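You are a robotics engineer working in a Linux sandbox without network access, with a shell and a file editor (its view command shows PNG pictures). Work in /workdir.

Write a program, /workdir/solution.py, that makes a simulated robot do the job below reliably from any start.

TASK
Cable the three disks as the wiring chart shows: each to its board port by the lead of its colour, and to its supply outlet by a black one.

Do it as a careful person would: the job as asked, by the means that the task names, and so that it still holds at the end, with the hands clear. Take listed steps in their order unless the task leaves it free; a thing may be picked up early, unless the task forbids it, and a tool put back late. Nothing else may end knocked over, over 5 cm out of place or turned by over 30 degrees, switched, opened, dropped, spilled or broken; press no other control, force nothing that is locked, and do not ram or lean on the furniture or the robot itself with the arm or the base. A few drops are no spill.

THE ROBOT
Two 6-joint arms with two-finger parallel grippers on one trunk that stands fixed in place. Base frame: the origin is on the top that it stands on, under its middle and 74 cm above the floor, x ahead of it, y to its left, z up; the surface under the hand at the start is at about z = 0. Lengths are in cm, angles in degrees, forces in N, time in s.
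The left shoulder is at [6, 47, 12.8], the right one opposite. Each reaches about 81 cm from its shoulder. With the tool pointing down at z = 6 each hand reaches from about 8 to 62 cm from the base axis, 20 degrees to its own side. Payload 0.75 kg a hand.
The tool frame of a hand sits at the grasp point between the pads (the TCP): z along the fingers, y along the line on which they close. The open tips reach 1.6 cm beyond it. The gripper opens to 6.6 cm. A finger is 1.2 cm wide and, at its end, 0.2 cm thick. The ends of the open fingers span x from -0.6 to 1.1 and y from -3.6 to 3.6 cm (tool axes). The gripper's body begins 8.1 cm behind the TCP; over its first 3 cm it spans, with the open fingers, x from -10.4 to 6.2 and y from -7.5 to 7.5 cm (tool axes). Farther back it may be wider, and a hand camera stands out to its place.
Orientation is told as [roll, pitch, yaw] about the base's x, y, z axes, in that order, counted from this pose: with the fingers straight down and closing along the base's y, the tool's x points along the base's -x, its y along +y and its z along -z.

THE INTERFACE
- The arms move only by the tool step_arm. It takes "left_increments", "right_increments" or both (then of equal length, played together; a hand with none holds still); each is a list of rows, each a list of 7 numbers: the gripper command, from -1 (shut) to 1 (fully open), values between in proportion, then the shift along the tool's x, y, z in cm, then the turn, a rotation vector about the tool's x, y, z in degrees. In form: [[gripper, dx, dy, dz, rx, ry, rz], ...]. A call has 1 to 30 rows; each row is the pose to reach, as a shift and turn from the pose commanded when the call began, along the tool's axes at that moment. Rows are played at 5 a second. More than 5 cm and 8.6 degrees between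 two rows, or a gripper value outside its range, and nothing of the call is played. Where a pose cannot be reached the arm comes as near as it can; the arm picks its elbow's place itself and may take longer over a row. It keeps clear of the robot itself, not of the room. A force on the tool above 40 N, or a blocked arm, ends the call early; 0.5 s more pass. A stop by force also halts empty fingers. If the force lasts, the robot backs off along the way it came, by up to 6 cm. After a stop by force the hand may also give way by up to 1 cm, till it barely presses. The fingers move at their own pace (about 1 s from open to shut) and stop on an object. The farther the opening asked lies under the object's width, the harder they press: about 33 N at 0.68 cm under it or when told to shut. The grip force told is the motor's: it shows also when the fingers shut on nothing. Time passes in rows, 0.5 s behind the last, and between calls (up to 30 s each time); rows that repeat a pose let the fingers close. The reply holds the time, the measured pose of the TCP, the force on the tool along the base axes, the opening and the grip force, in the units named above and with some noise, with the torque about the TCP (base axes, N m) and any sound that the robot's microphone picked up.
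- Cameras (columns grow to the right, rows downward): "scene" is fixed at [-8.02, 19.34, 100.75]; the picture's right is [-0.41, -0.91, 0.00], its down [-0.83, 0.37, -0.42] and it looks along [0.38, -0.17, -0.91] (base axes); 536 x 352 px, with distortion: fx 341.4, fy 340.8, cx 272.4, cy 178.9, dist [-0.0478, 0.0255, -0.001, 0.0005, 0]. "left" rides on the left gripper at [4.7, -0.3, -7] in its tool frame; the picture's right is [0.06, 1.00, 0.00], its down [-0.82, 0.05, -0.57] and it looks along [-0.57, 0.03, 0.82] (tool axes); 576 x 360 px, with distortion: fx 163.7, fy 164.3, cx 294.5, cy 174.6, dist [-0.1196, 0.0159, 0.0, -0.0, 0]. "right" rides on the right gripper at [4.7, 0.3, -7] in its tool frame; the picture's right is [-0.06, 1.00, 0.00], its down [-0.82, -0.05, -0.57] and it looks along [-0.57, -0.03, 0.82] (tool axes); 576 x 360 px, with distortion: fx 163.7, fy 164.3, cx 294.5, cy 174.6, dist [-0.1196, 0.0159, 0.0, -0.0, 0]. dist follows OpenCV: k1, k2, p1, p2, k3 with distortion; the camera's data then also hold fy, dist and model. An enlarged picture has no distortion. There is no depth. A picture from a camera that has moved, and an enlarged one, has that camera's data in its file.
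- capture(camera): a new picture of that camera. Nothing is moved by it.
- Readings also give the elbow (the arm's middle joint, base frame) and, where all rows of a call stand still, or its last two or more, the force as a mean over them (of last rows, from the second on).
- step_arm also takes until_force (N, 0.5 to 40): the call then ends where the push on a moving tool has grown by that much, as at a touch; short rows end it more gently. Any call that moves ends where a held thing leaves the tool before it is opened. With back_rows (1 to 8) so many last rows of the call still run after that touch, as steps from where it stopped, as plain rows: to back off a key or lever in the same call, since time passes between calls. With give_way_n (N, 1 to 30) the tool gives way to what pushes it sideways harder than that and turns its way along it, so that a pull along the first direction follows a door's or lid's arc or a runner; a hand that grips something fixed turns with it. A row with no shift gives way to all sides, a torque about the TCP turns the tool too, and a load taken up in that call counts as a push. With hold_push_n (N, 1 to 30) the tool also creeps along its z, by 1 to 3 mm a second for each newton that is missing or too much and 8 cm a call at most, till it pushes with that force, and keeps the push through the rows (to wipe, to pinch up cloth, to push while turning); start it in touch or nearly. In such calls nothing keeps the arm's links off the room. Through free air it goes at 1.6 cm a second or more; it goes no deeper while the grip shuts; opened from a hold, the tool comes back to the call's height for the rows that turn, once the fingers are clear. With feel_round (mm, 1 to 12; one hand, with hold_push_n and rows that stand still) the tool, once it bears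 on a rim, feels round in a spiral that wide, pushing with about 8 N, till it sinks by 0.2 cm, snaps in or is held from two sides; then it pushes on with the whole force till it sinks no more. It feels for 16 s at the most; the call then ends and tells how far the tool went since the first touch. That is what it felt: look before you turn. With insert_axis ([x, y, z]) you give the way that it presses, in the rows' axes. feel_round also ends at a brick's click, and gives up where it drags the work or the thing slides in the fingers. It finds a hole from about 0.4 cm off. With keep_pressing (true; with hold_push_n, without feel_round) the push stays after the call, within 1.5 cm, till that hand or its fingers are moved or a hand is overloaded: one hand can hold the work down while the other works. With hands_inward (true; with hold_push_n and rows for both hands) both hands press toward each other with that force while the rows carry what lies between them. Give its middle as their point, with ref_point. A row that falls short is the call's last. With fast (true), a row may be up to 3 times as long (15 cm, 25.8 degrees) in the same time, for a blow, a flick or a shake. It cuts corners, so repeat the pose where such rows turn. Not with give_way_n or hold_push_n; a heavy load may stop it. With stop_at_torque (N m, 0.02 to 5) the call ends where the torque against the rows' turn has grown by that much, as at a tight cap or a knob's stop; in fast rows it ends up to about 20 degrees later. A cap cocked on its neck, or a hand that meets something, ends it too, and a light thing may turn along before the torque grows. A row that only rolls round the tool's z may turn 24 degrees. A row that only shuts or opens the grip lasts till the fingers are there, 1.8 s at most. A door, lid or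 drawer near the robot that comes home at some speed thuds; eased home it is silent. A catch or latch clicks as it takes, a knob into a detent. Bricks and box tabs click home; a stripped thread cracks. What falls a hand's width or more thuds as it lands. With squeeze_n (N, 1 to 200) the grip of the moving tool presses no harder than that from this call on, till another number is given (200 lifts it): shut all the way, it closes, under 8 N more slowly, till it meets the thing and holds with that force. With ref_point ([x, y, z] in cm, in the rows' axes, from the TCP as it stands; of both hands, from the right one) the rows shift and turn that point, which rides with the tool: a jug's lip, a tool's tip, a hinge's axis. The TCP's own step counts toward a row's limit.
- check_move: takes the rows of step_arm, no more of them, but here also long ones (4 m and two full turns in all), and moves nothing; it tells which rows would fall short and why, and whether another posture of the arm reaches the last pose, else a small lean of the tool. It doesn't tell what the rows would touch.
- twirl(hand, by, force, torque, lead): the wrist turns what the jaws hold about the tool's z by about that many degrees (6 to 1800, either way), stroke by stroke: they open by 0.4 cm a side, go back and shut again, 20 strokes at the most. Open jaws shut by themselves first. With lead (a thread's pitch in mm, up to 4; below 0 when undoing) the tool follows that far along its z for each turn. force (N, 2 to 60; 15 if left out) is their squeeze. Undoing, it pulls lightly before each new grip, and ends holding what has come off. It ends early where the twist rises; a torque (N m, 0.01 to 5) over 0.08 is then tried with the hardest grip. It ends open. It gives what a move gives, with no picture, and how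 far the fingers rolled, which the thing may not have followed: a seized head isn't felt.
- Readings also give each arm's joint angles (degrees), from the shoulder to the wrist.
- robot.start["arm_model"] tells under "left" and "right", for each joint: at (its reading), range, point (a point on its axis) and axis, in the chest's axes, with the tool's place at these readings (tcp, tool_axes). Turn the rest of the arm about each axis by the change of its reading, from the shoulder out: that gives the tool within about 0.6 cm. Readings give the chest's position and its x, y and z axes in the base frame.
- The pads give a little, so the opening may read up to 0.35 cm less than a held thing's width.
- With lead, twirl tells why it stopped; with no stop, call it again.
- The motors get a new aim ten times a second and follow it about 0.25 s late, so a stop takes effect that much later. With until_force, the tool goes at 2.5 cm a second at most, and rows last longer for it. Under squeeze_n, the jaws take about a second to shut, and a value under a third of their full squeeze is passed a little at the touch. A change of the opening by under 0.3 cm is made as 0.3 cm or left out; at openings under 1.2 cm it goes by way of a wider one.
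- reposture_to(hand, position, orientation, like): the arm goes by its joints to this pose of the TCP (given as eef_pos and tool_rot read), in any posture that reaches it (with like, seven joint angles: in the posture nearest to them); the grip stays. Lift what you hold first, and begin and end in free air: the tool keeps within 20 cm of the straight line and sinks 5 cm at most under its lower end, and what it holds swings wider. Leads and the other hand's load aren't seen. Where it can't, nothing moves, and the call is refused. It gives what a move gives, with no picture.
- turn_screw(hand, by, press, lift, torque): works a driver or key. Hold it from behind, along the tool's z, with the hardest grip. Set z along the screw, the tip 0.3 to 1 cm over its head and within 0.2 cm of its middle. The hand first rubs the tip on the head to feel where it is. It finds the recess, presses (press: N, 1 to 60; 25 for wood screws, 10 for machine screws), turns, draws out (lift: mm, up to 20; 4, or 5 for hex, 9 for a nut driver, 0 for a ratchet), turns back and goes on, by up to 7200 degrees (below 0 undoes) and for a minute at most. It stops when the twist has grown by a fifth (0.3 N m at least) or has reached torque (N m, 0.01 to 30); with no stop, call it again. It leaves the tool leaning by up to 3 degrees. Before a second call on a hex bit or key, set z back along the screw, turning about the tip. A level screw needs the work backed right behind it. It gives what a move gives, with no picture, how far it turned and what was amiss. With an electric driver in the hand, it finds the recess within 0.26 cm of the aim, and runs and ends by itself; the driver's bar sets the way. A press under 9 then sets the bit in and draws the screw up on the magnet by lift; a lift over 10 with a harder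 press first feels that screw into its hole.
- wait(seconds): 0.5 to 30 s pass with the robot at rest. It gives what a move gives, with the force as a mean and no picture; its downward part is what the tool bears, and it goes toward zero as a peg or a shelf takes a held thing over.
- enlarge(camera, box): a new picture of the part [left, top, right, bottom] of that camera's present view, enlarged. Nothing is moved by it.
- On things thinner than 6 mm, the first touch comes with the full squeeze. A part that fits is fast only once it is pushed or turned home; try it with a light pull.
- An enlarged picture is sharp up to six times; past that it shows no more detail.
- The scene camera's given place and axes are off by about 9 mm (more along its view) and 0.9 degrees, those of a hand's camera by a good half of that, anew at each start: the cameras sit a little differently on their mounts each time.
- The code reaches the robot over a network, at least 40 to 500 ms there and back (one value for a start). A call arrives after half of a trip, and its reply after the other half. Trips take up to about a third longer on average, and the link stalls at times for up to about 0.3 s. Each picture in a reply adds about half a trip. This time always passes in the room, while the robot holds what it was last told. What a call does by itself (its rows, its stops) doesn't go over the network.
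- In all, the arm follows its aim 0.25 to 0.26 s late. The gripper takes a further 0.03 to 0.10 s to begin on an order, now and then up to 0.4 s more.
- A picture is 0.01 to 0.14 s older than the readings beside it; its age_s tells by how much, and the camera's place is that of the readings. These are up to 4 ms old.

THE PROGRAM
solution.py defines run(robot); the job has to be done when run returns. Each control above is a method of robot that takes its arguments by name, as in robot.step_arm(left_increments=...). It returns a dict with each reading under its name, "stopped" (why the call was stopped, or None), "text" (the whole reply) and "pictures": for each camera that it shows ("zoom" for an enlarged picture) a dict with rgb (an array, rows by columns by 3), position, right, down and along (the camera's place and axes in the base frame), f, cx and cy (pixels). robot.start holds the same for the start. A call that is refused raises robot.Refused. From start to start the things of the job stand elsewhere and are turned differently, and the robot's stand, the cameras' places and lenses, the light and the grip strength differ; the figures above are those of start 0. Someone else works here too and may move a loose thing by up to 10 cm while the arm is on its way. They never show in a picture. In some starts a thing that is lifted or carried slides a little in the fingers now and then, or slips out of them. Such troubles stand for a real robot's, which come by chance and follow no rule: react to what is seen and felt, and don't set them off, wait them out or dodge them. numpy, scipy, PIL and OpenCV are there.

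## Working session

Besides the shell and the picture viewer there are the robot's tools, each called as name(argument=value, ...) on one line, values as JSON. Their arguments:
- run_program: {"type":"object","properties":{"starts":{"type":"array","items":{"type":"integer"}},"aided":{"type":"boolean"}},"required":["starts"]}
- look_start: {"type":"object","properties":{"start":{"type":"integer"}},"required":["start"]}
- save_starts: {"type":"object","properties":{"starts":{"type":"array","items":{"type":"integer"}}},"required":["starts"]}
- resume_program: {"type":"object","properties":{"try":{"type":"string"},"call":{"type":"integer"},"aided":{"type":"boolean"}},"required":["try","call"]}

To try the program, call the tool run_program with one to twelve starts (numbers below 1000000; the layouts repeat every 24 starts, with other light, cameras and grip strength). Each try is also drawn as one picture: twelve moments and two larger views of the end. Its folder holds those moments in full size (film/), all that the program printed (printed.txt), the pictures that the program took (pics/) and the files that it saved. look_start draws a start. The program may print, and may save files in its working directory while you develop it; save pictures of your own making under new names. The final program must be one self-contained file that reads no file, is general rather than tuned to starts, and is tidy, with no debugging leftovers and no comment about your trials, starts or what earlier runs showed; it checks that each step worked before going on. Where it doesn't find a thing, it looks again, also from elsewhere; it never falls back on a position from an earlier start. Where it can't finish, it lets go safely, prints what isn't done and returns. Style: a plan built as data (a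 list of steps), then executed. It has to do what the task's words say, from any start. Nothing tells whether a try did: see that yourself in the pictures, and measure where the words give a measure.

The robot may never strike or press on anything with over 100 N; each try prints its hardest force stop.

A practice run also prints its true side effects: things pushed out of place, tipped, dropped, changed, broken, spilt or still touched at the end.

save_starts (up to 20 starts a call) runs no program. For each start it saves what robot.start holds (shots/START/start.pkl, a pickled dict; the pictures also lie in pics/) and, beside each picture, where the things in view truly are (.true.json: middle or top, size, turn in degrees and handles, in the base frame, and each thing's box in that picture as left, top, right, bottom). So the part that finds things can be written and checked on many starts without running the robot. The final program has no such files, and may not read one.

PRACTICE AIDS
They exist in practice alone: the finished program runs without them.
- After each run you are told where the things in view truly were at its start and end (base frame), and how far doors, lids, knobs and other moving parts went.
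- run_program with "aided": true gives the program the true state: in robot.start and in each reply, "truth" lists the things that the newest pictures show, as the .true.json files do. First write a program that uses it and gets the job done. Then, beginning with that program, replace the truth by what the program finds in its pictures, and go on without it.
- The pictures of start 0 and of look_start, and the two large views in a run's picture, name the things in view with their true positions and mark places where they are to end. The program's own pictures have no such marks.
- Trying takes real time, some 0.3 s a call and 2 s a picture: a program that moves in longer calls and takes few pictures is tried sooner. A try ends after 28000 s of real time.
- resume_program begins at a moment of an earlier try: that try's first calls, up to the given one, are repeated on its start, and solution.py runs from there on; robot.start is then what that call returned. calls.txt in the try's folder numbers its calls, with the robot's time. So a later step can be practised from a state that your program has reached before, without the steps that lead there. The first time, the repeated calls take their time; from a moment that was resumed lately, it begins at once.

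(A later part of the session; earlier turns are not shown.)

```bash
cd /workdir && cat src/55_room.py src/60_body.py src/65_survey.py
```

```text
# ---------------------------------------------------------------- free space

# Boxes that the arms keep out of: in the tray's frame, and in the base frame while that is unknown.
ON_TRAY = [PLATE[:5] + (BOARD[5],), HEAT_SINK, SUPPLY, (8.1, 9.7, -14.3, 14.3, 0, 12.0)]
BEHIND_TRAY = [(14.5, 60, -35, 28, 0, 14), (19, 60, -35, 28, 0, 24), (24, 60, -35, 28, 0, 36)]
UNKNOWN = [(12, 80, -45, 25, 0, 13), (45, 80, -45, 25, 0, 24), (50, 80, -45, 25, 0, 36)]
POLE = (np.zeros(3), np.array([-25.0, 0, 60]), 5.2)
TABLE_EDGE = -5.0


def hand_spheres(opening):
    """Spheres (x, y, z, radius) in the tool's axes that together stand for the hand."""
    y = opening / 2
    half = [(x, y + out, z, r) for width, out, z, r in (
        (0.4, 0.1, 1.4, 0.2), (0.9, 0.4, -0.2, 0.4), (1.4, 0.8, -2.2, 0.7), (2.0, 1.3, -4.8, 1.0))
        for x in (-width, width)]
    half += [(x, y, z, 0.8) for y in (1.4, 4.2, 6.9) for x, z in ((-1.6, -7.9), (1.6, -7.9), (-2.4, -9.3), (2.4, -9.3))]
    half += [(-10.9, 1.1, -11.0, 1.1), (-7.8, 1.1, -12.2, 1.4), (-10.4, 1.1, -13.4, 1.3), (0, 1, -13, 4), (0, 1, -18, 4)]
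    return np.array(half + [(x, -y, z, r) for x, y, z, r in half] + [(5.1, 0, -8.1, 1.1)])


def spheres(arm, angles, opening=None):
    """The centres of the spheres that stand for an arm, for rows of joint angles, and their radii.

    The hand is taken as it is, or as empty if an opening is given."""
    elbow, wrist, tcp, R = arm.chain.links(angles)
    hand = hand_spheres(opening) if opening else np.vstack([hand_spheres(max(arm.width, arm.opening)), (*arm.load, 0.3)])
    t = np.linspace(0.2, 1, 5)[:, None]
    centres = [tcp[:, None] + apply(arm.bend, hand[:, :3]) @ R.transpose(0, 2, 1),
               elbow[:, None] + t * (wrist - elbow)[:, None],
               arm.chain.shoulder + t * (elbow - arm.chain.shoulder)[:, None]]
    return np.concatenate(centres, 1), np.r_[hand[:, 3], [4.2] * 10]


def box_distances(boxes, points):
    boxes = np.asarray(boxes, float)
    beyond = np.maximum(boxes[:, 0::2] - points[..., None, :], points[..., None, :] - boxes[:, 1::2])
    return (np.linalg.norm(np.maximum(beyond, 0), axis=-1) + np.minimum(beyond.max(-1), 0)).min(-1)


class Room:
    """Tells how far the arms are from the furniture and from each other, and finds ways for them."""

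    def __init__(self, arms):
        self.arms, self.tray, self.chart, self.wiring, self.lead = arms, None, None, [], None
        self.feet, self.posts = ([(x - r, x + r, y - r, y + r, 0, top) for r, top in sizes for x, y, _ in (
            arm.chain.shoulder for arm in arms)] for sizes in ([(9, 2)], [(6, 17), (3, 90)]))
        self.random, self.doubt = np.random.default_rng(0), 0

    def vaguely(self, value):
        """A cost or merit, blurred after troubles so that other choices get their turn."""
        return self.random.normal(value, 0.3 * min(self.doubt, 3))

    def best_first(self, options):
        """What follows the merit in each option, by falling merit."""
        return [option[1] for option in sorted(options, key=lambda option: self.vaguely(-option[0]))]

    def distances(self, points, wiring=False):
        """From points to the nearest thing that stands on the table."""
        foot, top, radius = POLE
        along = np.clip((points - foot) @ unit(top - foot), 0, None)
        pole = np.linalg.norm(points - foot - along[..., None] * unit(top - foot), axis=-1) - radius
        things = [(np.eye(4), self.feet + UNKNOWN * (self.tray is None))]
        if self.tray is not None:
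            things.append((self.tray, ON_TRAY + self.wiring * wiring + BEHIND_TRAY * (self.chart is None)))
        if self.chart is not None:
            things += [(self.chart, [STAND]), (self.chart @ CARD, [SHEET])]
        return np.min([pole] + [box_distances(boxes, apply(inverse(place), points)) for place, boxes in things], axis=0)

    def backdrop(self, eye, point):
        """By how much the line of sight misses dark things beyond a point."""
        ray = unit(point - eye)
        line = point + np.linspace(0.1, 1, 10)[:, None] * ray * point[2] / max(-ray[2], point[2] / 60)
        feet = np.array([arm.chain.shoulder for arm in self.arms]) * (1, 1, 0.5)
        return min(self.distances(line).min(), np.linalg.norm(line[:, None] - feet, axis=2).min() - 12,
                   line[-1, 0] - TABLE_EDGE + line[-1, 2])

    def clearance(self, paths, wiring=False, opening=None):
        """The least gap to the table and the things on it at each row of paths, a dict of rows of
        joint angles for the arms that move."""
        gaps = []
        for arm, rows in paths.items():
            centres, radii = spheres(arm, np.atleast_2d(rows), opening)
            gaps += [(np.minimum(self.distances(centres, wiring), centres[..., 2]) - radii).min(1),
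                     (box_distances(self.posts, centres[:, :-10]) - radii[:-10]).min(1)]
        return np.min(gaps, axis=0)

    def apart(self, paths):
        """The least gap between the arms at each row of paths."""
        (a, ra), (b, rb) = (spheres(arm, np.atleast_2d(paths.get(arm, arm.aim))) for arm in self.arms)
        square = (a * a).sum(2)[:, :, None] + (b * b).sum(2)[:, None] - 2 * a @ b.transpose(0, 2, 1)
        return (np.sqrt(np.maximum(square, 0)) - ra[:, None] - rb).min((1, 2))

    def margins(self, paths):
        """By how much the arms are clear of things, each other and the wiring, and the lead in hand is at ease."""
        clear = self.clearance(paths) - 2.5
        return np.array([clear, self.apart(paths) - 2.5, self.clearance(paths, True) if self.wiring else clear,
                         self.lead.slack(paths) if self.lead else clear])

    def way(self, goals):
        """Corners of a free way to goals, a dict of joint angles; None if there is none.

        Random trees grow from both ends till they meet. Near its ends a way needs no more room than
        there is. A wrist may be straight only in passing."""
        arms, weights = list(goals), np.tile([45, 45, 35, 14, 20, 10], len(goals))
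        start, end, low, high = (np.concatenate(rows) * weights for rows in zip(*(
            (arm.aim, goals[arm], JOINT_LOW + JOINT_MARGIN + arm.offsets, JOINT_HIGH - JOINT_MARGIN + arm.offsets)
            for arm in arms)))

        def split(rows):
            return dict(zip(arms, np.split(np.array(rows) / weights, len(arms), axis=1)))

        def free_part(a, b):
            """The rows on the line from a to b up to the first that isn't free, and whether that is all of them."""
            rows = np.linspace(a, b, int(np.linalg.norm(b - a) / 1.5) + 2)
            away = np.linalg.norm(rows[:, None] - [start, end], axis=2)
            free = (self.margins(split(rows)) > np.minimum((ends[:, None] + 0.08 * away).min(2), 0) - 0.3).all(0)
            for arm, angles in split(rows).items():
                turns = np.abs(angles[-1] - angles[0])
                free &= (np.abs(angles[:, 4] - arm.offsets[4]) > STRAIGHT_WRIST) | (turns[4] >= 0.5 * turns.max())
            return (rows, True) if free.all() else (rows[:free.argmin()], False)

        def grow(tree, target, reach):
            """Extend the branch that ends nearest to target. Returns it, and whether it has got there."""
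            branch = tree[np.linalg.norm([branch[-1] for branch in tree] - target, axis=1).argmin()]
            rows, whole = free_part(branch[-1], branch[-1] + (target - branch[-1]) * min(
                1, reach / (np.linalg.norm(target - branch[-1]) + 1e-9)))
            if whole or len(rows) > 2:
                branch = branch + [rows[-1 if whole else -2]]
                tree.append(branch)
            return branch, whole

        def shortened(corners):
            for _ in range(60 * (len(corners) > 2)):
                at = np.sort(self.random.uniform(-0.3, len(corners) - 0.7, 2).clip(0, len(corners) - 1))
                a, b = rows_at(at, corners)
                if math.ceil(at[1]) - math.floor(at[0]) > 1 and free_part(a, b)[1]:
                    corners = corners[:math.ceil(at[0])] + [a, b] + corners[math.floor(at[1]) + 1:]
            return split(corners)

        ends, trees = self.margins(split([start, end])), ([[start]], [[end]])
        if free_part(start, end)[1]:
            return split([start, end])
        for turn in range(1200):
            target = start + (end - start) * self.random.uniform() + self.random.normal(0, min(5 + turn / 12, 30), len(start))
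            branch, _ = grow(trees[turn % 2], np.clip(target, low, high), 20)
            other, met = grow(trees[1 - turn % 2], branch[-1], math.inf)
            if met:
                return shortened((branch + other[-2::-1])[::-1 if turn % 2 else 1])
        return None
# ---------------------------------------------------------------- moving and looking

def cube(centre, half):
    return np.asarray(centre, float) + np.array(list(itertools.product((-1, 1), repeat=3))) * half


def rows_at(marks, rows):
    """Rows of numbers taken at marks that may lie between them."""
    return np.column_stack([np.interp(marks, np.arange(len(rows)), column) for column in np.transpose(rows)])


def durations(paths, speed):
    """How many rows each step of paths, a dict of rows of joint angles, takes at this many cm a row."""
    needs = []
    for arm, rows in paths.items():
        _, _, tcp, R = arm.chain.links(rows)
        needs += [np.linalg.norm(np.diff(tcp, axis=0), axis=1) / speed,
                  np.linalg.norm(np.diff(R, axis=0), axis=(1, 2)) / math.sqrt(2) / (5.8 * DEG),
                  np.abs(np.diff(rows, axis=0)).max(1) / (9 * DEG)]
    return np.max(needs, axis=0) + 1e-6


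def timed(paths, speed):
    """Rows along paths, a dict of corners in joint angles, that start and end gently."""
    count = len(next(iter(paths.values())))
    at = np.linspace(0, count - 1, max(60, 3 * count))
    total = np.r_[0, np.cumsum(durations({arm: rows_at(at, corners) for arm, corners in paths.items()}, speed))]
    t = np.linspace(0, 1, math.ceil(total[-1] * 1.4) + 1)[1:]
    marks = np.interp((t - 0.4 * np.sin(2 * math.pi * t) / (2 * math.pi)) * total[-1], total, at)
    return {arm: rows_at(marks, corners) for arm, corners in paths.items()}


class Body:
    """Both arms, with the moves and looks that the job is made of."""

    def __init__(self, robot):
        self.robot = robot
        self.left, self.right = self.arms = [Arm(side, robot.start) for side in ("left", "right")]
        self.room, self.sightings, self.plugs, self.handles, self.leads = Room(self.arms), [], [], [], {}
        self.time, self.heard = 0.0, collections.Counter()
        self.scene = None  # the scene camera's true pose, once it is known
        self.inspected = self.heard.copy()  # what had been heard when the plugs were last looked over

    def other(self, arm):
        return self.right if arm is self.left else self.left

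    def seated(self):
        return [end for lead in self.leads.values() for end in lead.ends if end.state == "seated"]

    def call(self, control, **arguments):
        """Use one of the robot's controls, and take in the readings of its reply."""
        try:
            reply = getattr(self.robot, control)(**arguments)
        except self.robot.Refused as refusal:
            raise Trouble(f"{control} was refused: {refusal}") from refusal
        self.heard.update(re.findall("snap|pop|thud", " ".join(re.findall("^heard:.*", reply["text"], re.M))))
        if "left_eef_pos" in reply:
            self.time = reply["t"]
            for arm in self.arms:
                arm.read(reply)
        return reply

    def verify(self, reply):
        """Raise Trouble if the robot has stopped or an arm isn't where it was told to be."""
        astray = [arm for arm in self.arms if gap(arm.reading, arm.chain.tool(arm.told))[0] > 5.5
                  or np.abs(arm.joints - arm.told).max() > 18 * DEG]
        if reply["stopped"] or astray:
            note("ASTRAY", [(arm.side[0], (arm.told / DEG).round(), ((arm.joints - arm.told) / DEG).round()) for arm in self.arms])
            for arm in self.arms:
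                arm.take_command(arm.reading, arm.joints)
                arm.in_step = False
            raise Trouble(reply["stopped"] or f"the {astray[0].side} arm hasn't followed")

    def get_in_step(self, arm):
        """If need be, command an arm's present aim outright, so that later rows count from a known pose."""
        if arm.in_step and np.abs(arm.joints - arm.told).max() < 4 * DEG:
            return
        note("RESYNC", arm.side, arm.in_step, (arm.told / DEG).round(), ((arm.joints - arm.told) / DEG).round())
        tool = arm.chain.tool(arm.told)
        turn = Rotation.from_matrix(tool[:3, :3] @ pointing(0, 0)).as_euler("xyz", degrees=True)
        reply = self.call("reposture_to", hand=arm.side, position=tool[:3, 3].tolist(), orientation=turn.tolist(),
                          like=np.insert(arm.told / DEG, 2, 0).tolist())
        arm.take_command(tool, arm.told)
        arm.in_step = True
        self.verify(reply)

    def play(self, paths, hold=0, strain=None):
        """Play paths, a dict of rows of true joint angles, and hold the last row.

        strain tells how the joints are to press. Steps too long for a row are divided."""
        pressing = np.zeros(6) if strain is None else strain
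        paths = {arm: np.vstack([np.r_[arm.aim, arm.strain]] + [np.r_[row, pressing] for row in [*rows] + [rows[-1]] * hold])
                 for arm, rows in paths.items()}
        needs = durations({arm: rows[:, :6] + rows[:, 6:] for arm, rows in paths.items()}, 3.3)
        marks = np.concatenate([np.linspace(k + 1, k, math.ceil(need - 0.02) or 1, endpoint=False)[::-1] for k, need in enumerate(needs)])
        for part in np.array_split(marks, math.ceil(len(marks) / 30)):
            parts = {arm: arm.rows(*np.split(rows_at(part, rows), 2, axis=1)) for arm, rows in paths.items()}
            reply = self.call("step_arm", **{f"{arm.side}_increments": rows for arm, (rows, _) in parts.items()})
            for arm, (_, state) in parts.items():
                arm.told, arm.lead, arm.strain, arm.command = state
            self.verify(reply)

    def travel(self, *choices):
        """Take arms round whatever is in the way to the first of these goals that they can get to.

        A goal is a dict of joint angles."""
        for goals in choices:
            if all(arm.in_step and np.allclose(arm.aim, angles) for arm, angles in goals.items()):
                return goals
            corners = self.room.way(goals)
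            if corners is not None:
                for arm in goals:
                    attempt(self.get_in_step, arm)
                self.play(timed(corners, 2.5 if any(arm.opening == 0 for arm in goals) else 3.2), hold=1)
                for arm in goals:
                    attempt(self.get_in_step, arm)
                return goals
        raise Trouble("there is no free way for the arm")

    def glide(self, arm, *hands, speed=2.5):
        """Move the hand on straight lines through these poses."""
        path = arm.track(hands, slack=0.3)
        if path is None:
            raise Trouble(f"the {arm.side} arm can't reach")
        self.play(timed({arm: path}, speed), hold=1)

    def nudge(self, arm, goal, speed=1.2):
        """Move the hand by what it lacks to this pose."""
        self.glide(arm, goal @ inverse(arm.hand) @ arm.hand_at(arm.aim), speed=speed)

    def grip(self, arm, opening):
        arm.opening = float(np.clip(opening, 0, OPEN))
        row = [arm.opening / OPEN * 2 - 1] + [0.0] * 6
        self.verify(self.call("step_arm", **{f"{arm.side}_increments": [row] * 3}))

    def wait(self, seconds):
        self.call("wait", seconds=seconds)

    def overlook(self, points):
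        """An enlarged picture of these points from the scene camera."""
        lens = self.robot.start["pictures"]["scene"]
        camera = camera_pose(lens) if self.scene is None else self.scene
        return Picture(self.call("enlarge", camera="scene", box=frame(lens, camera, points))["pictures"]["zoom"], camera)

    def peer(self, arm, points=None, box=None):
        """An enlarged picture of these points from a hand's camera, with the fingers marked as covering."""
        box = box or frame(arm.lens, arm.hand @ arm.mount, points)
        data = self.call("enlarge", camera=arm.side, box=box)["pictures"]["zoom"]
        arm.reading = camera_pose(data) @ inverse(arm.given_mount)
        picture = Picture(data, arm.hand @ arm.mount)
        arm.cover_fingers(picture)
        return picture

    def look(self, arm, points):
        """As peer, for things farther off: the other arm is marked as covering, too."""
        picture, other = self.peer(arm, points), self.other(arm)
        centres, radii = spheres(other, (other.joints + other.offsets)[None])
        for local, radius in zip(apply(inverse(picture.camera), centres[0]), radii):
            if local[2] > max(radius + 1, 0.3 * np.linalg.norm(local)):
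                size = (radius + 0.4) * picture.f * np.linalg.norm(local) / local[2] ** 2
                cv2.circle(picture.covered, picture.pixels(local).round().astype(int).tolist(), round(size), 1, -1)
        return picture

    def free_posture(self, arm, hands, margin):
        """The joint angles for the first of these poses that is in reach and in free space."""
        for hand in hands:
            for angles in arm.postures(hand):
                if self.room.margins({arm: angles[None]}).min() > margin:
                    return angles
        return None


# ---------------------------------------------------------------- getting to know the place

FINGER_BOX = [186, 66, 402, 201]
REST = np.array([12, -22, 105, 0, 88, 12]) * DEG


def rest(body, *arms):
    body.travel({arm: REST + arm.offsets for arm in arms})


def outward(arm):
    """The azimuth from the middle of the table to the arm's own side."""
    return -arm.chain.sign * 90 * DEG


def watch(body, arm, target, azimuth, pitch, distance):
    """Bring the camera to about this view of a target. Tells whether there is such a view."""
    hands = (arm.watching(target, azimuth + turn * DEG, pitch + tilt * DEG, distance * stretch)
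             for stretch in (1, 1.2, 0.85, 1.45) for tilt in (0, -12, 12, -25, 25)
             for turn in (0, -20, 20, -45, 45, -75, 75))
    angles = body.free_posture(arm, hands, 1.0)
    if angles is not None:
        body.travel({arm: angles})
    return angles is not None


def sight_tray(body, arm, picture):
    """Find the tray in a picture and use that to correct the arm's model. Tells whether it did."""
    room, share = body.room, 0.0
    if any(sighting[0] is arm for sighting in body.sightings):
        tray, share = refit_tray(picture, room.tray, 1.0, 2 * DEG)
    if share < 0.55:
        tray, share = find_tray(picture, picture.on_level(picture.size / 2, 4)[:2])
    if share < 0.55:
        return False
    body.sightings.append((arm, arm.reading, arm.joints, inverse(picture.camera) @ tray))
    room.tray = calibrate(body.arms, body.sightings, tray if room.tray is None else room.tray)
    return True


def tray_points(tray):
    return apply(tray, cube((0, 0, 6), (12, 17, 6)))


def locate_tray(body):
    """Look for the tray from above, in one place after another."""
    for arm, x, y in ((body.right, 28, -8), (body.left, 28, 4), (body.right, 28, -24), (body.left, 28, 18),
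                      (body.right, 16, -14), (body.left, 16, 8), (body.right, 40, -14)):
        if watch(body, arm, (x, y, 0), 0, 0, 40):
            if sight_tray(body, arm, body.look(arm, cube((x, y, 0), (13, 34, 0)))):
                return
            rest(body, arm)
    raise Trouble("the tray is nowhere to be seen")


def check_tray(body):
    """See with the scene camera that the tray hasn't been moved; if it has, take up its new place.

    The first sighting tells how that camera sits on its mount."""
    room, corners = body.room, tray_points(body.room.tray)
    picture = body.overlook(apply(room.tray, cube((0, 0, 4), (20, 25, 4))))
    seen, share = find_tray(picture, room.tray[:2, 3])
    if share > 0.65 and body.scene is None:
        body.scene = room.tray @ inverse(seen) @ picture.camera
    elif share > 0.65:
        move = pose((*apply(seen, (0, 0, 4))[:2], room.tray[2, 3]), rot_z(yaw_of(seen))) @ inverse(room.tray)
        note("tray", share, np.linalg.norm(apply(move, corners) - corners, axis=1).max())
        if np.linalg.norm(apply(move, corners) - corners, axis=1).max() > 1.2:
            room.tray = move @ room.tray
            for end in body.seated():
                end.place = move @ end.place
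            raise Trouble("the tray has been moved")


def learn_arm(body, arm):
    """Look at the tray and at the fingers in several postures, and correct the arm's model by that."""
    side, fingers, seen = -arm.chain.sign, [], 0
    rest(body, body.other(arm))
    for target, azimuth, pitch, distance in (
            ((-3, 0, 3), -20 * side, 12, 32), ((-2, 2 * side, 4), -55 * side, 28, 28), ((0, 1 * side, 4), 90 * side, -32, 32),
            ((1, 4 * side, 5), -8 * side, 42, 25), ((-2, 0, 4), 50 * side, -10, 30)):
        tray = body.room.tray
        if watch(body, arm, apply(tray, target), yaw_of(tray) + azimuth * DEG, pitch * DEG, distance):
            seen += sight_tray(body, arm, body.look(arm, tray_points(tray)))
            fingers.append(body.peer(arm, box=FINGER_BOX))
    if seen < 2:
        raise Trouble(f"the {arm.side} camera doesn't find the tray")
    arm.find_mount(fingers)
    body.room.tray = calibrate(body.arms, body.sightings, body.room.tray)


def study_chart(body):
    """Find the chart behind the tray and return the wiring that it shows."""
    room = body.room
    for arm, y, azimuth, pitch, distance in ((body.right, -5, 5, 48, 40), (body.left, 0, -10, 48, 40),
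                                             (body.right, -12, 0, 60, 34), (body.left, 6, -20, 60, 34),
                                             (body.right, 4, 20, 36, 34), (body.left, -8, -30, 36, 34)):
        rest(body, body.other(arm))
        card = (room.tray @ pose((21, y, 0)) if room.chart is None else room.chart) @ CARD
        if watch(body, arm, apply(card, (0, -14, 0)), yaw_of(room.tray) + azimuth * DEG, pitch * DEG, distance):
            picture = body.look(arm, apply(card, cube((0, -14, 0), (30 if room.chart is None else 21, 13, 0))))
            chart = find_chart(picture, yaw_of(room.tray))
            if chart is not None:
                room.chart, wiring = chart, read_chart(picture, chart)
                if wiring:
                    return wiring
    raise Trouble("the wiring chart can't be read")


def scan(body, arm, colour, centre, turn):
    """Look at a part of the table and note the plugs that lie there, and handles.

    A handle is a point of a cable or a plug, with its azimuth and an opening that takes it."""
    if not watch(body, arm, centre, outward(arm) + turn * DEG, -12 * DEG, 36):
        return
    picture = body.look(arm, cube(centre, (16, 13, 0)))

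    def free(point):
        sight = np.linspace(point, picture.camera[:3, 3], 30)
        return point[0] > TABLE_EDGE and body.room.distances(sight, True).min() > 0

    body.handles += [(*cable, 2.6) for cable in cables_on_table(picture, colour, centre, (40, 34), free)]
    for plug in plugs_on_table(picture, colour, centre, (40, 34), free):
        body.handles.append((middle_of(plug.place), math.atan2(plug.place[1, 2], plug.place[0, 2]), plug.kind.width + 2.4))
        same = [old for old in body.plugs if np.linalg.norm(middle_of(old.place) - middle_of(plug.place)) < 1.5]
        if plug.score > max([0.42] + [old.score for old in same]):
            body.plugs = [old for old in body.plugs if not any(old is other for other in same)] + [plug]


def scan_table(body, colour, turn):
    """Look round the tray till both plugs of a lead of this colour are found; after a trouble, on that whole side."""
    body.plugs, body.handles = [], []
    for arm in body.arms if colour != "black" else body.arms[::-1]:
        rest(body, body.other(arm))
        for x, y in ((-2, 28), (-18, 14), (22, 25)):
            scan(body, arm, colour, apply(body.room.tray, (x, -arm.chain.sign * y, 0)) * (1, 1, 0), turn)
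            if len(body.plugs) > 1 and {plug.kind for plug in body.plugs} == set(kinds_of(colour)) and not body.room.doubt:
                return
        if len(body.plugs) > 1:
            return
```

```bash
cd /workdir && cat src/70_lead.py; sed -n 1,200p src/75_taking.py
```

```text
# ---------------------------------------------------------------- leads

CABLE = 28.0  # from the back of one plug to the back of the other
STUB = 3.0  # how far a cable runs on straight from a plug or from the fingers
SPAN = CABLE - 2 * STUB - 1  # the most that may lie between those straight parts
SLANT = 50 * DEG  # between the fingers and a plug that they hold


def seat(x, y, top):
    """The pose in the tray's frame of a plug that is home in the socket with its mouth here."""
    return pose((x, y, top - NOSE), pointing(0, 0))


def curve(a, from_a, b, from_b):
    """Points along a cable that leaves a and b in these directions, for rows of each."""
    t = np.linspace(0, 1, 15)[:, None, None]
    straight = (1 - t) ** 2 * (1 + 2 * t) * a + t ** 2 * (3 - 2 * t) * b
    bulge, size = 3 * t * (1 - t) * ((1 - t) * from_a + t * from_b), np.array([14.0])
    for _ in range(4):
        length = np.linalg.norm(np.diff(straight + size[:, None] * bulge, axis=0), axis=2).sum(0)
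        size = np.clip(size + 0.9 * (CABLE - length), 0, 20)
    return (straight + size[:, None] * bulge).transpose(1, 0, 2)


def passing(arm, angles, cable):
    """The gap between an arm and a cable, for rows of joint angles and of points along the cable."""
    centres, radii = spheres(arm, angles)
    return (np.linalg.norm(centres[:, None] - cable[:, :, None], axis=3) - radii).min((1, 2))


class End:
    """One end of a lead.

    Its state is lying, hanging, seated, held (so that it can be put in), pinched (from its nose's side),
    lifted (held in any other way) or loose (free while the other end is seated). place is the
    plug's pose: in the hand of the arm that has it, if there is one. best_slant is the slant of the
    fingers with which an arm gets the plug to its socket."""

    def __init__(self, name, colour, kind, socket):
        self.name, self.colour, self.kind, self.socket = name, colour, kind, socket
        self.best_slant = SLANT
        self.become("lying")

    def become(self, state, arm=None, place=None):
        self.state, self.arm, self.place = state, arm, place
        if arm is not None:
            arm.load = apply(place, (0, 0, -1))

    @property
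    def plug(self):
        return self.place if self.arm is None else self.arm.hand @ self.place

    @property
    def slant(self):
        """The angle from the fingers' direction to the nose's, toward the camera's side."""
        return math.atan2(self.place[0, 2], self.place[2, 2])

    def anchor(self, paths, stub=STUB):
        """The point from which the cable runs free, at each row of paths."""
        point = apply(self.place, (0, 0, -LENGTH - stub))
        if self.arm is None:
            return point[None]
        _, _, tcp, R = self.arm.chain.links(np.atleast_2d(paths.get(self.arm, self.arm.aim)))
        return tcp + R @ apply(self.arm.bend, point)

    def unwound(self, paths, target, cone=52):
        """How far the cable, led to target, is from winding round the fingers at each row of paths,
        and from the cone of so many degrees that the hand takes up behind them."""
        _, _, tcp, R = self.arm.chain.links(np.atleast_2d(paths.get(self.arm, self.arm.aim)))
        away = ((target - tcp)[:, None] @ R)[:, 0] * (np.sign(self.slant), 1, 1)
        away /= np.linalg.norm(away, axis=1, keepdims=True) + 1e-6
        winding = rot_y(np.linspace(abs(self.slant) + 12 * DEG, 162 * DEG, 6))[:, :, 2]
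        return np.minimum(np.arccos((away @ winding.T).max(1)) / DEG - 32, np.arccos(-away[:, 2]) / DEG - cone) / 5


class Lead:
    """A lead, with its end for the disk first."""

    def __init__(self, room, *ends):
        self.room, self.ends, self.colour = room, ends, ends[0].colour
        self.name = f"the {self.colour} lead from {ends[0].name} to {ends[1].name}"
        self.failures = collections.Counter()

    def other(self, end):
        return self.ends[end is self.ends[0]]

    @property
    def fitted(self):
        return all(end.state == "seated" for end in self.ends)

    @property
    def lying(self):
        return all(end.state == "lying" for end in self.ends)

    def settle(self):
        """Give each end that is neither held nor seated the state that follows from the other end's."""
        for end in self.ends:
            other = self.other(end)
            if not (end.arm or end.state == "seated"):
                end.become("hanging" if other.arm else "loose" if other.state == "seated" else "lying")

    def cable(self, paths):
        """Points along the cable at each row of paths, while both ends are held or seated."""
        (a, b), (a1, b1) = ([end.anchor(paths, stub) for end in self.ends] for stub in (0, 1))
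        return curve(a, a1 - a, b, b1 - b)

    def arch(self):
        """Boxes in the tray's frame in which the cable stands when both ends are seated."""
        points = apply(inverse(self.room.tray), self.cable({})[0, 3:-3:2])
        return [(x - 2.2, x + 2.2, y - 2.2, y + 2.2, 0, max(z + 2, 20)) for x, y, z in points]

    def slack(self, paths):
        """How far the lead is, at each row of paths, from being taut, caught or wound round a hand."""
        margins = [np.full(len(next(iter(paths.values()))), 9.0)]
        fixed = [end for end in self.ends if end.arm or end.state == "seated"]
        if len(fixed) == 2:
            a, b, cable = *(end.anchor(paths) for end in fixed), self.cable(paths)
            if any(end.arm in paths for end in fixed):
                span = np.linalg.norm(b - a, axis=1)
                margins += [SPAN - span, span - 7] + [end.unwound(paths, target, 60) for end, target in zip(fixed, (b, a)) if end.arm]
        elif fixed and fixed[0].arm:
            a = fixed[0].anchor(paths)
            b = a - UP * (CABLE + LENGTH - STUB)
            cable = np.linspace(a, b, 12, axis=1)
            if fixed[0].arm in paths:
                margins += [self.room.distances(np.maximum(b, (-99, -99, 5)), True) - 4, b[:, 2] - 3,
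                            fixed[0].unwound(paths, b)]
        else:
            return margins[0]
        margins += [passing(arm, paths[arm], cable) - 3 for arm in set(paths) - {end.arm for end in fixed}]
        return np.min(np.broadcast_arrays(*margins), axis=0)


def leads_for(room, wiring):
    """The leads, by disk and kind, for wiring, which tells each disk's colour, board port and supply outlet."""
    leads = {}
    for disk, (colour, port, outlet) in wiring.items():
        y = DISK_Y[disk - 1]
        leads[disk, "data"] = Lead(room, End(f"the data socket of disk {disk}", colour, DATA, seat(DISK_X, y + 1.8, 11.99)),
                                   End(f"board port {port}", colour, DATA, seat(0, PORT_Y[port - 1], 2.65)))
        leads[disk, "power"] = Lead(room, End(f"the power socket of disk {disk}", "black", WIDE, seat(DISK_X, y - 1.4, 11.99)),
                                    End(f"supply outlet {outlet}", "black", THICK, seat(-2.05, OUTLET_Y[outlet - 1], 7.96)))
    return leads


# ---------------------------------------------------------------- taking hold of a lead

HELD_SPREAD = (0.3, 0.2, 0.3, 3 * DEG, 4 * DEG, 2 * DEG)
CLOSE_SPREAD = (0.5, 0.5, 0.5, 5 * DEG, 3 * DEG, 4 * DEG)
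HANDED_SPREAD = (0.25, 0.25, 0.25, 2 * DEG, 3 * DEG, 2 * DEG)
HALF_TURN = pose(rotation=rot_z(math.pi))
# Shifts of a lifted plug along the tray's depth, away from the tray's middle, and upward.
SWINGS = ((12, 0, 0), (-12, 0, 0), (12, 0, 0), (-12, 0, 0), (0, 0, 1), (0, 17, 2), (11, 17, 2), (-11, 17, 2), (0, 15, 2), (0, 12, 7))
PADS = np.array([0, 0, -2.1])  # where the pads bear on a plug that they hold


def gripping(slant=SLANT, depth=0.25, turned=False, back=1.95):
    """The hand's pose in the frame of a plug, with the pads on its narrow sides."""
    R = rot_y(-slant) @ rot_z(math.pi * turned)
    return pose(np.array([-depth, 0, -back]) - R[:, 2] * TIP, R)


GRIP = gripping()


def squared(place):
    """The pose in the hand of a plug at this place, once the pads have centred it."""
    return pose(apply(place, PADS) * (1, 0, 1), axes(place[:3, 2] * (1, 0, 1), (0, place[1, 1], 0))) @ pose(-PADS)


def upright(middle, azimuth):
    """The pose of a plug with its nose down, for a hand that points toward the azimuth."""
    return pose(middle, pointing(azimuth, 0)) @ inverse(MIDDLE)


def backed(hand, distance):
    return hand @ pose((0, 0, -distance))


def raised(T, height):
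    return shifted(T, UP * height)


def around(place, half):
    return apply(place @ MIDDLE, cube((0, 0, 0), half))


def reach(arm, hand):
    """The joint angles for a pose of the hand that is close by."""
    path = arm.track([hand], slack=0)
    if path is None:
        raise Trouble(f"the {arm.side} arm can't reach")
    return path[-1]


def straight_to(arm, hand, start):
    """Joint angles along a straight line from the pose start to the pose hand, or None."""
    paths = (arm.track([start], angles) for angles in arm.postures(hand))
    return next((path[::-1] for path in paths if path is not None), None)


def approach(arm, hand):
    """Joint angles along which the fingers come straight on to a pose, from as far back as they can; or None."""
    paths = (straight_to(arm, hand, backed(hand, distance)) for distance in (7, 4.5))
    return next((path for path in paths if path is not None), None)


def ease(angles):
    """0 for postures well away from a straight elbow and a straight wrist, below 0 near them."""
    angles = np.atleast_2d(angles) / DEG
    return min(angles[:, 2].min() - 45, 0) / 8 + min(np.abs(angles[:, 4]).min() - 20, 0) / 10


def check_grip(arm, kind, state):
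    """Feel that the fingers have shut on a plug's narrow sides."""
    if not (kind.nose_width if state == "pinched" else kind.width) - 0.33 < arm.width < kind.width + 0.1:
        raise Trouble(f"the {arm.side} hand has no good hold of the plug")


def check_hold(body, end):
    """See that the plug is in the fingers, and where. It may have slid or swivelled between the pads."""
    arm = end.arm
    check_grip(arm, end.kind, end.state)
    picture = body.peer(arm, around(end.plug, (0.6, 2.2, 2.3)))
    place, share = refit_plug(picture, end.colour, end.kind, end.plug, HELD_SPREAD, 0.9)
    pivot = arm.hand @ pose((0, 0, TIP - 0.3))
    for angle in (25, -25, 50, -50, 75, -75) * (share < 0.7):
        guess = pivot @ pose(rotation=rot_y(angle * DEG)) @ inverse(pivot) @ end.plug
        swivelled, better = refit_plug(picture, end.colour, end.kind, guess, HELD_SPREAD, 0.5)
        if better - 0.15 > share:
            place, share = swivelled, better - 0.15
    note("hold", arm.width, share, difference(end.plug, place) / U6, apply(inverse(place) @ arm.hand, (0, 0, TIP)))
    if share < 0.4:
        raise Trouble(f"the plug isn't where the {arm.side} hand should have it")
    end.become(end.state, arm, inverse(arm.hand) @ place)


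def at_rest(body, arm, end, place, error, spread=CLOSE_SPREAD):
    """The pose of a plug within error of place, once two sightings agree; else the mean of several."""
    seen = [place]
    for _ in range(6):
        picture = body.look(arm, around(seen[-1], (0.6, 1.8 + error, 1.8 + error)))
        place, share = refit_plug(picture, end.colour, end.kind, seen[-1], spread, error)
        note("close in", share, difference(seen[-1], place) / U6)
        if share < 0.4:
            raise Trouble("the plug isn't where it was")
        if np.linalg.norm(middle_of(place) - middle_of(seen[-1])) < 0.25:
            return place
        seen.append(place)
        error = max(error, 1.2)
        body.wait(0.7)
    return shifted(place, np.mean([middle_of(T) for T in seen[1:]], 0) - middle_of(place))


def on_table(body, arm, end, place, error):
    """The pose of a plug that lies within error of place, no lower than the table allows."""
    place = at_rest(body, arm, end, place, error, LYING_SPREAD)
    lowest = end.kind.thickness / 2 - 0.1 + 0.05 * (body.room.doubt % 4)
    return raised(place, max(lowest - middle_of(place)[2], 0))


def in_other_hand(body, arm, end, place, error):
    """The pose of a plug that the other hand holds out; where it doesn't show clearly, as that hand has seen it."""
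    picture = body.peer(arm, around(place, (0.6, 1.8 + error, 1.8 + error)))
    seen, share = refit_plug(picture, end.colour, end.kind, place, HANDED_SPREAD, 0.6)
    note("close in", share, difference(place, seen) / U6)
    return seen if share > 0.5 and np.linalg.norm(middle_of(seen) - middle_of(end.plug)) < 0.9 else place


def close_in(body, arm, end, place, grip, locate):
    """Bring the open fingers to a plug, which locate finds again on the way, and shut them. Returns its pose."""
    path = approach(arm, place @ grip)
    if path is None:
        raise Trouble(f"the {arm.side} arm can't reach the plug")
    body.travel({arm: path[0]})
    for distance, error in ((2.0, 1.5), (0.5, 0.9)):
        place = locate(body, arm, end, place, error)
        body.nudge(arm, backed(place @ grip, distance))
    body.nudge(arm, place @ grip, speed=0.4)
    note("at grasp", difference(place @ grip, arm.hand) / U6, arm.force)
    body.grip(arm, 0)
    return place


def withdraw(body, arm, opening, back=6, up=3):
    """Open the fingers and draw the hand back and then up, as far as that goes."""
    def free(way):
        path = arm.track(way, slack=0.3)
        if path is None:
            return False
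        clear = body.room.clearance({arm: path})
        return clear.min() > min(clear[0] - 0.2, 0.5)

    body.grip(arm, opening)
    arm.load, hand = np.zeros(3), arm.hand_at(arm.aim)
    ways = [[backed(hand, far * back), raised(backed(hand, far * back), high * up)]
            for far in (1, 0.7, 0.4, 0.2) for high in (1, 0.6, 0.3, 0)]
    body.glide(arm, *next(filter(free, ways), ways[-1]), speed=2.0)


def carry(body, arm, choices):
    """Move a hand on straight lines through the first of these lists of poses that is in reach and free."""
    for hands in choices:
        path = arm.track(hands, slack=0.5)
        if path is not None and len(path) > 3:
            clear = body.room.clearance({arm: path}, True)[3:]
            if (clear > min(clear[0] - 0.3, 1.5)).all():
                body.glide(arm, *hands)
                return True
    return False


def lift(body, end):
    """Raise a plug till the other end just leaves the table, and swing it there, so that a lead
    that lies across this one slides off. Then raise it some more."""
    arm, tray = end.arm, body.room.tray
    plug = arm.hand_at(arm.aim) @ end.place
    inward = unit((arm.chain.shoulder - plug[:3, 3]) * (1, 1, 0))
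    rises = ([raised(plug, 4), pose(plug[:3, 3] + part * (inward * shift + UP * (CABLE + 1.6 + 4.5 * math.sin(tilt * DEG))),
                                   plug[:3, :3] @ rot_y(part * tilt * DEG))]
             for part, shift, tilt in itertools.product((1, 0.75, 0.5, 0.3, 0.16), (0, 8, -8, 16), (50, 25, 0)))
    if not carry(body, arm, ([T @ inverse(end.place) for T in rise] for rise in rises)):
        raise Trouble(f"the {arm.side} arm can't lift the lead")
    top, side = arm.hand_at(arm.aim), np.sign(apply(inverse(tray), plug[:3, 3])[1])
    for x, y, z in SWINGS:
        carry(body, arm, ([shifted(top, tray[:3, :3] @ (part * x, part * side * y, z))] for part in (1, 0.7, 0.4, 0)))


def pick(body, lead, end, arm, plug, grip, state):
    """Pick a plug off the table, and lift it till the other one hangs."""
    rest(body, body.other(arm))
    arm.opening = end.kind.width + 1.4
    place = close_in(body, arm, end, plug.place, grip, on_table)
    end.become(state, arm, squared(inverse(arm.hand) @ place))
    lead.other(end).become("hanging")
    check_hold(body, end)
    lift(body, end)


def drag(body, lead, end, arm, hand, shift, opening):
    """Draw a lead to where there is more room."""
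    rest(body, body.other(arm))
    arm.opening = opening
    close_in(body, arm, end, hand, np.eye(4), lambda *_: hand)
    body.glide(arm, raised(hand, 3), raised(shifted(hand, shift), 3), raised(shifted(hand, shift), 1), speed=1.5)
```

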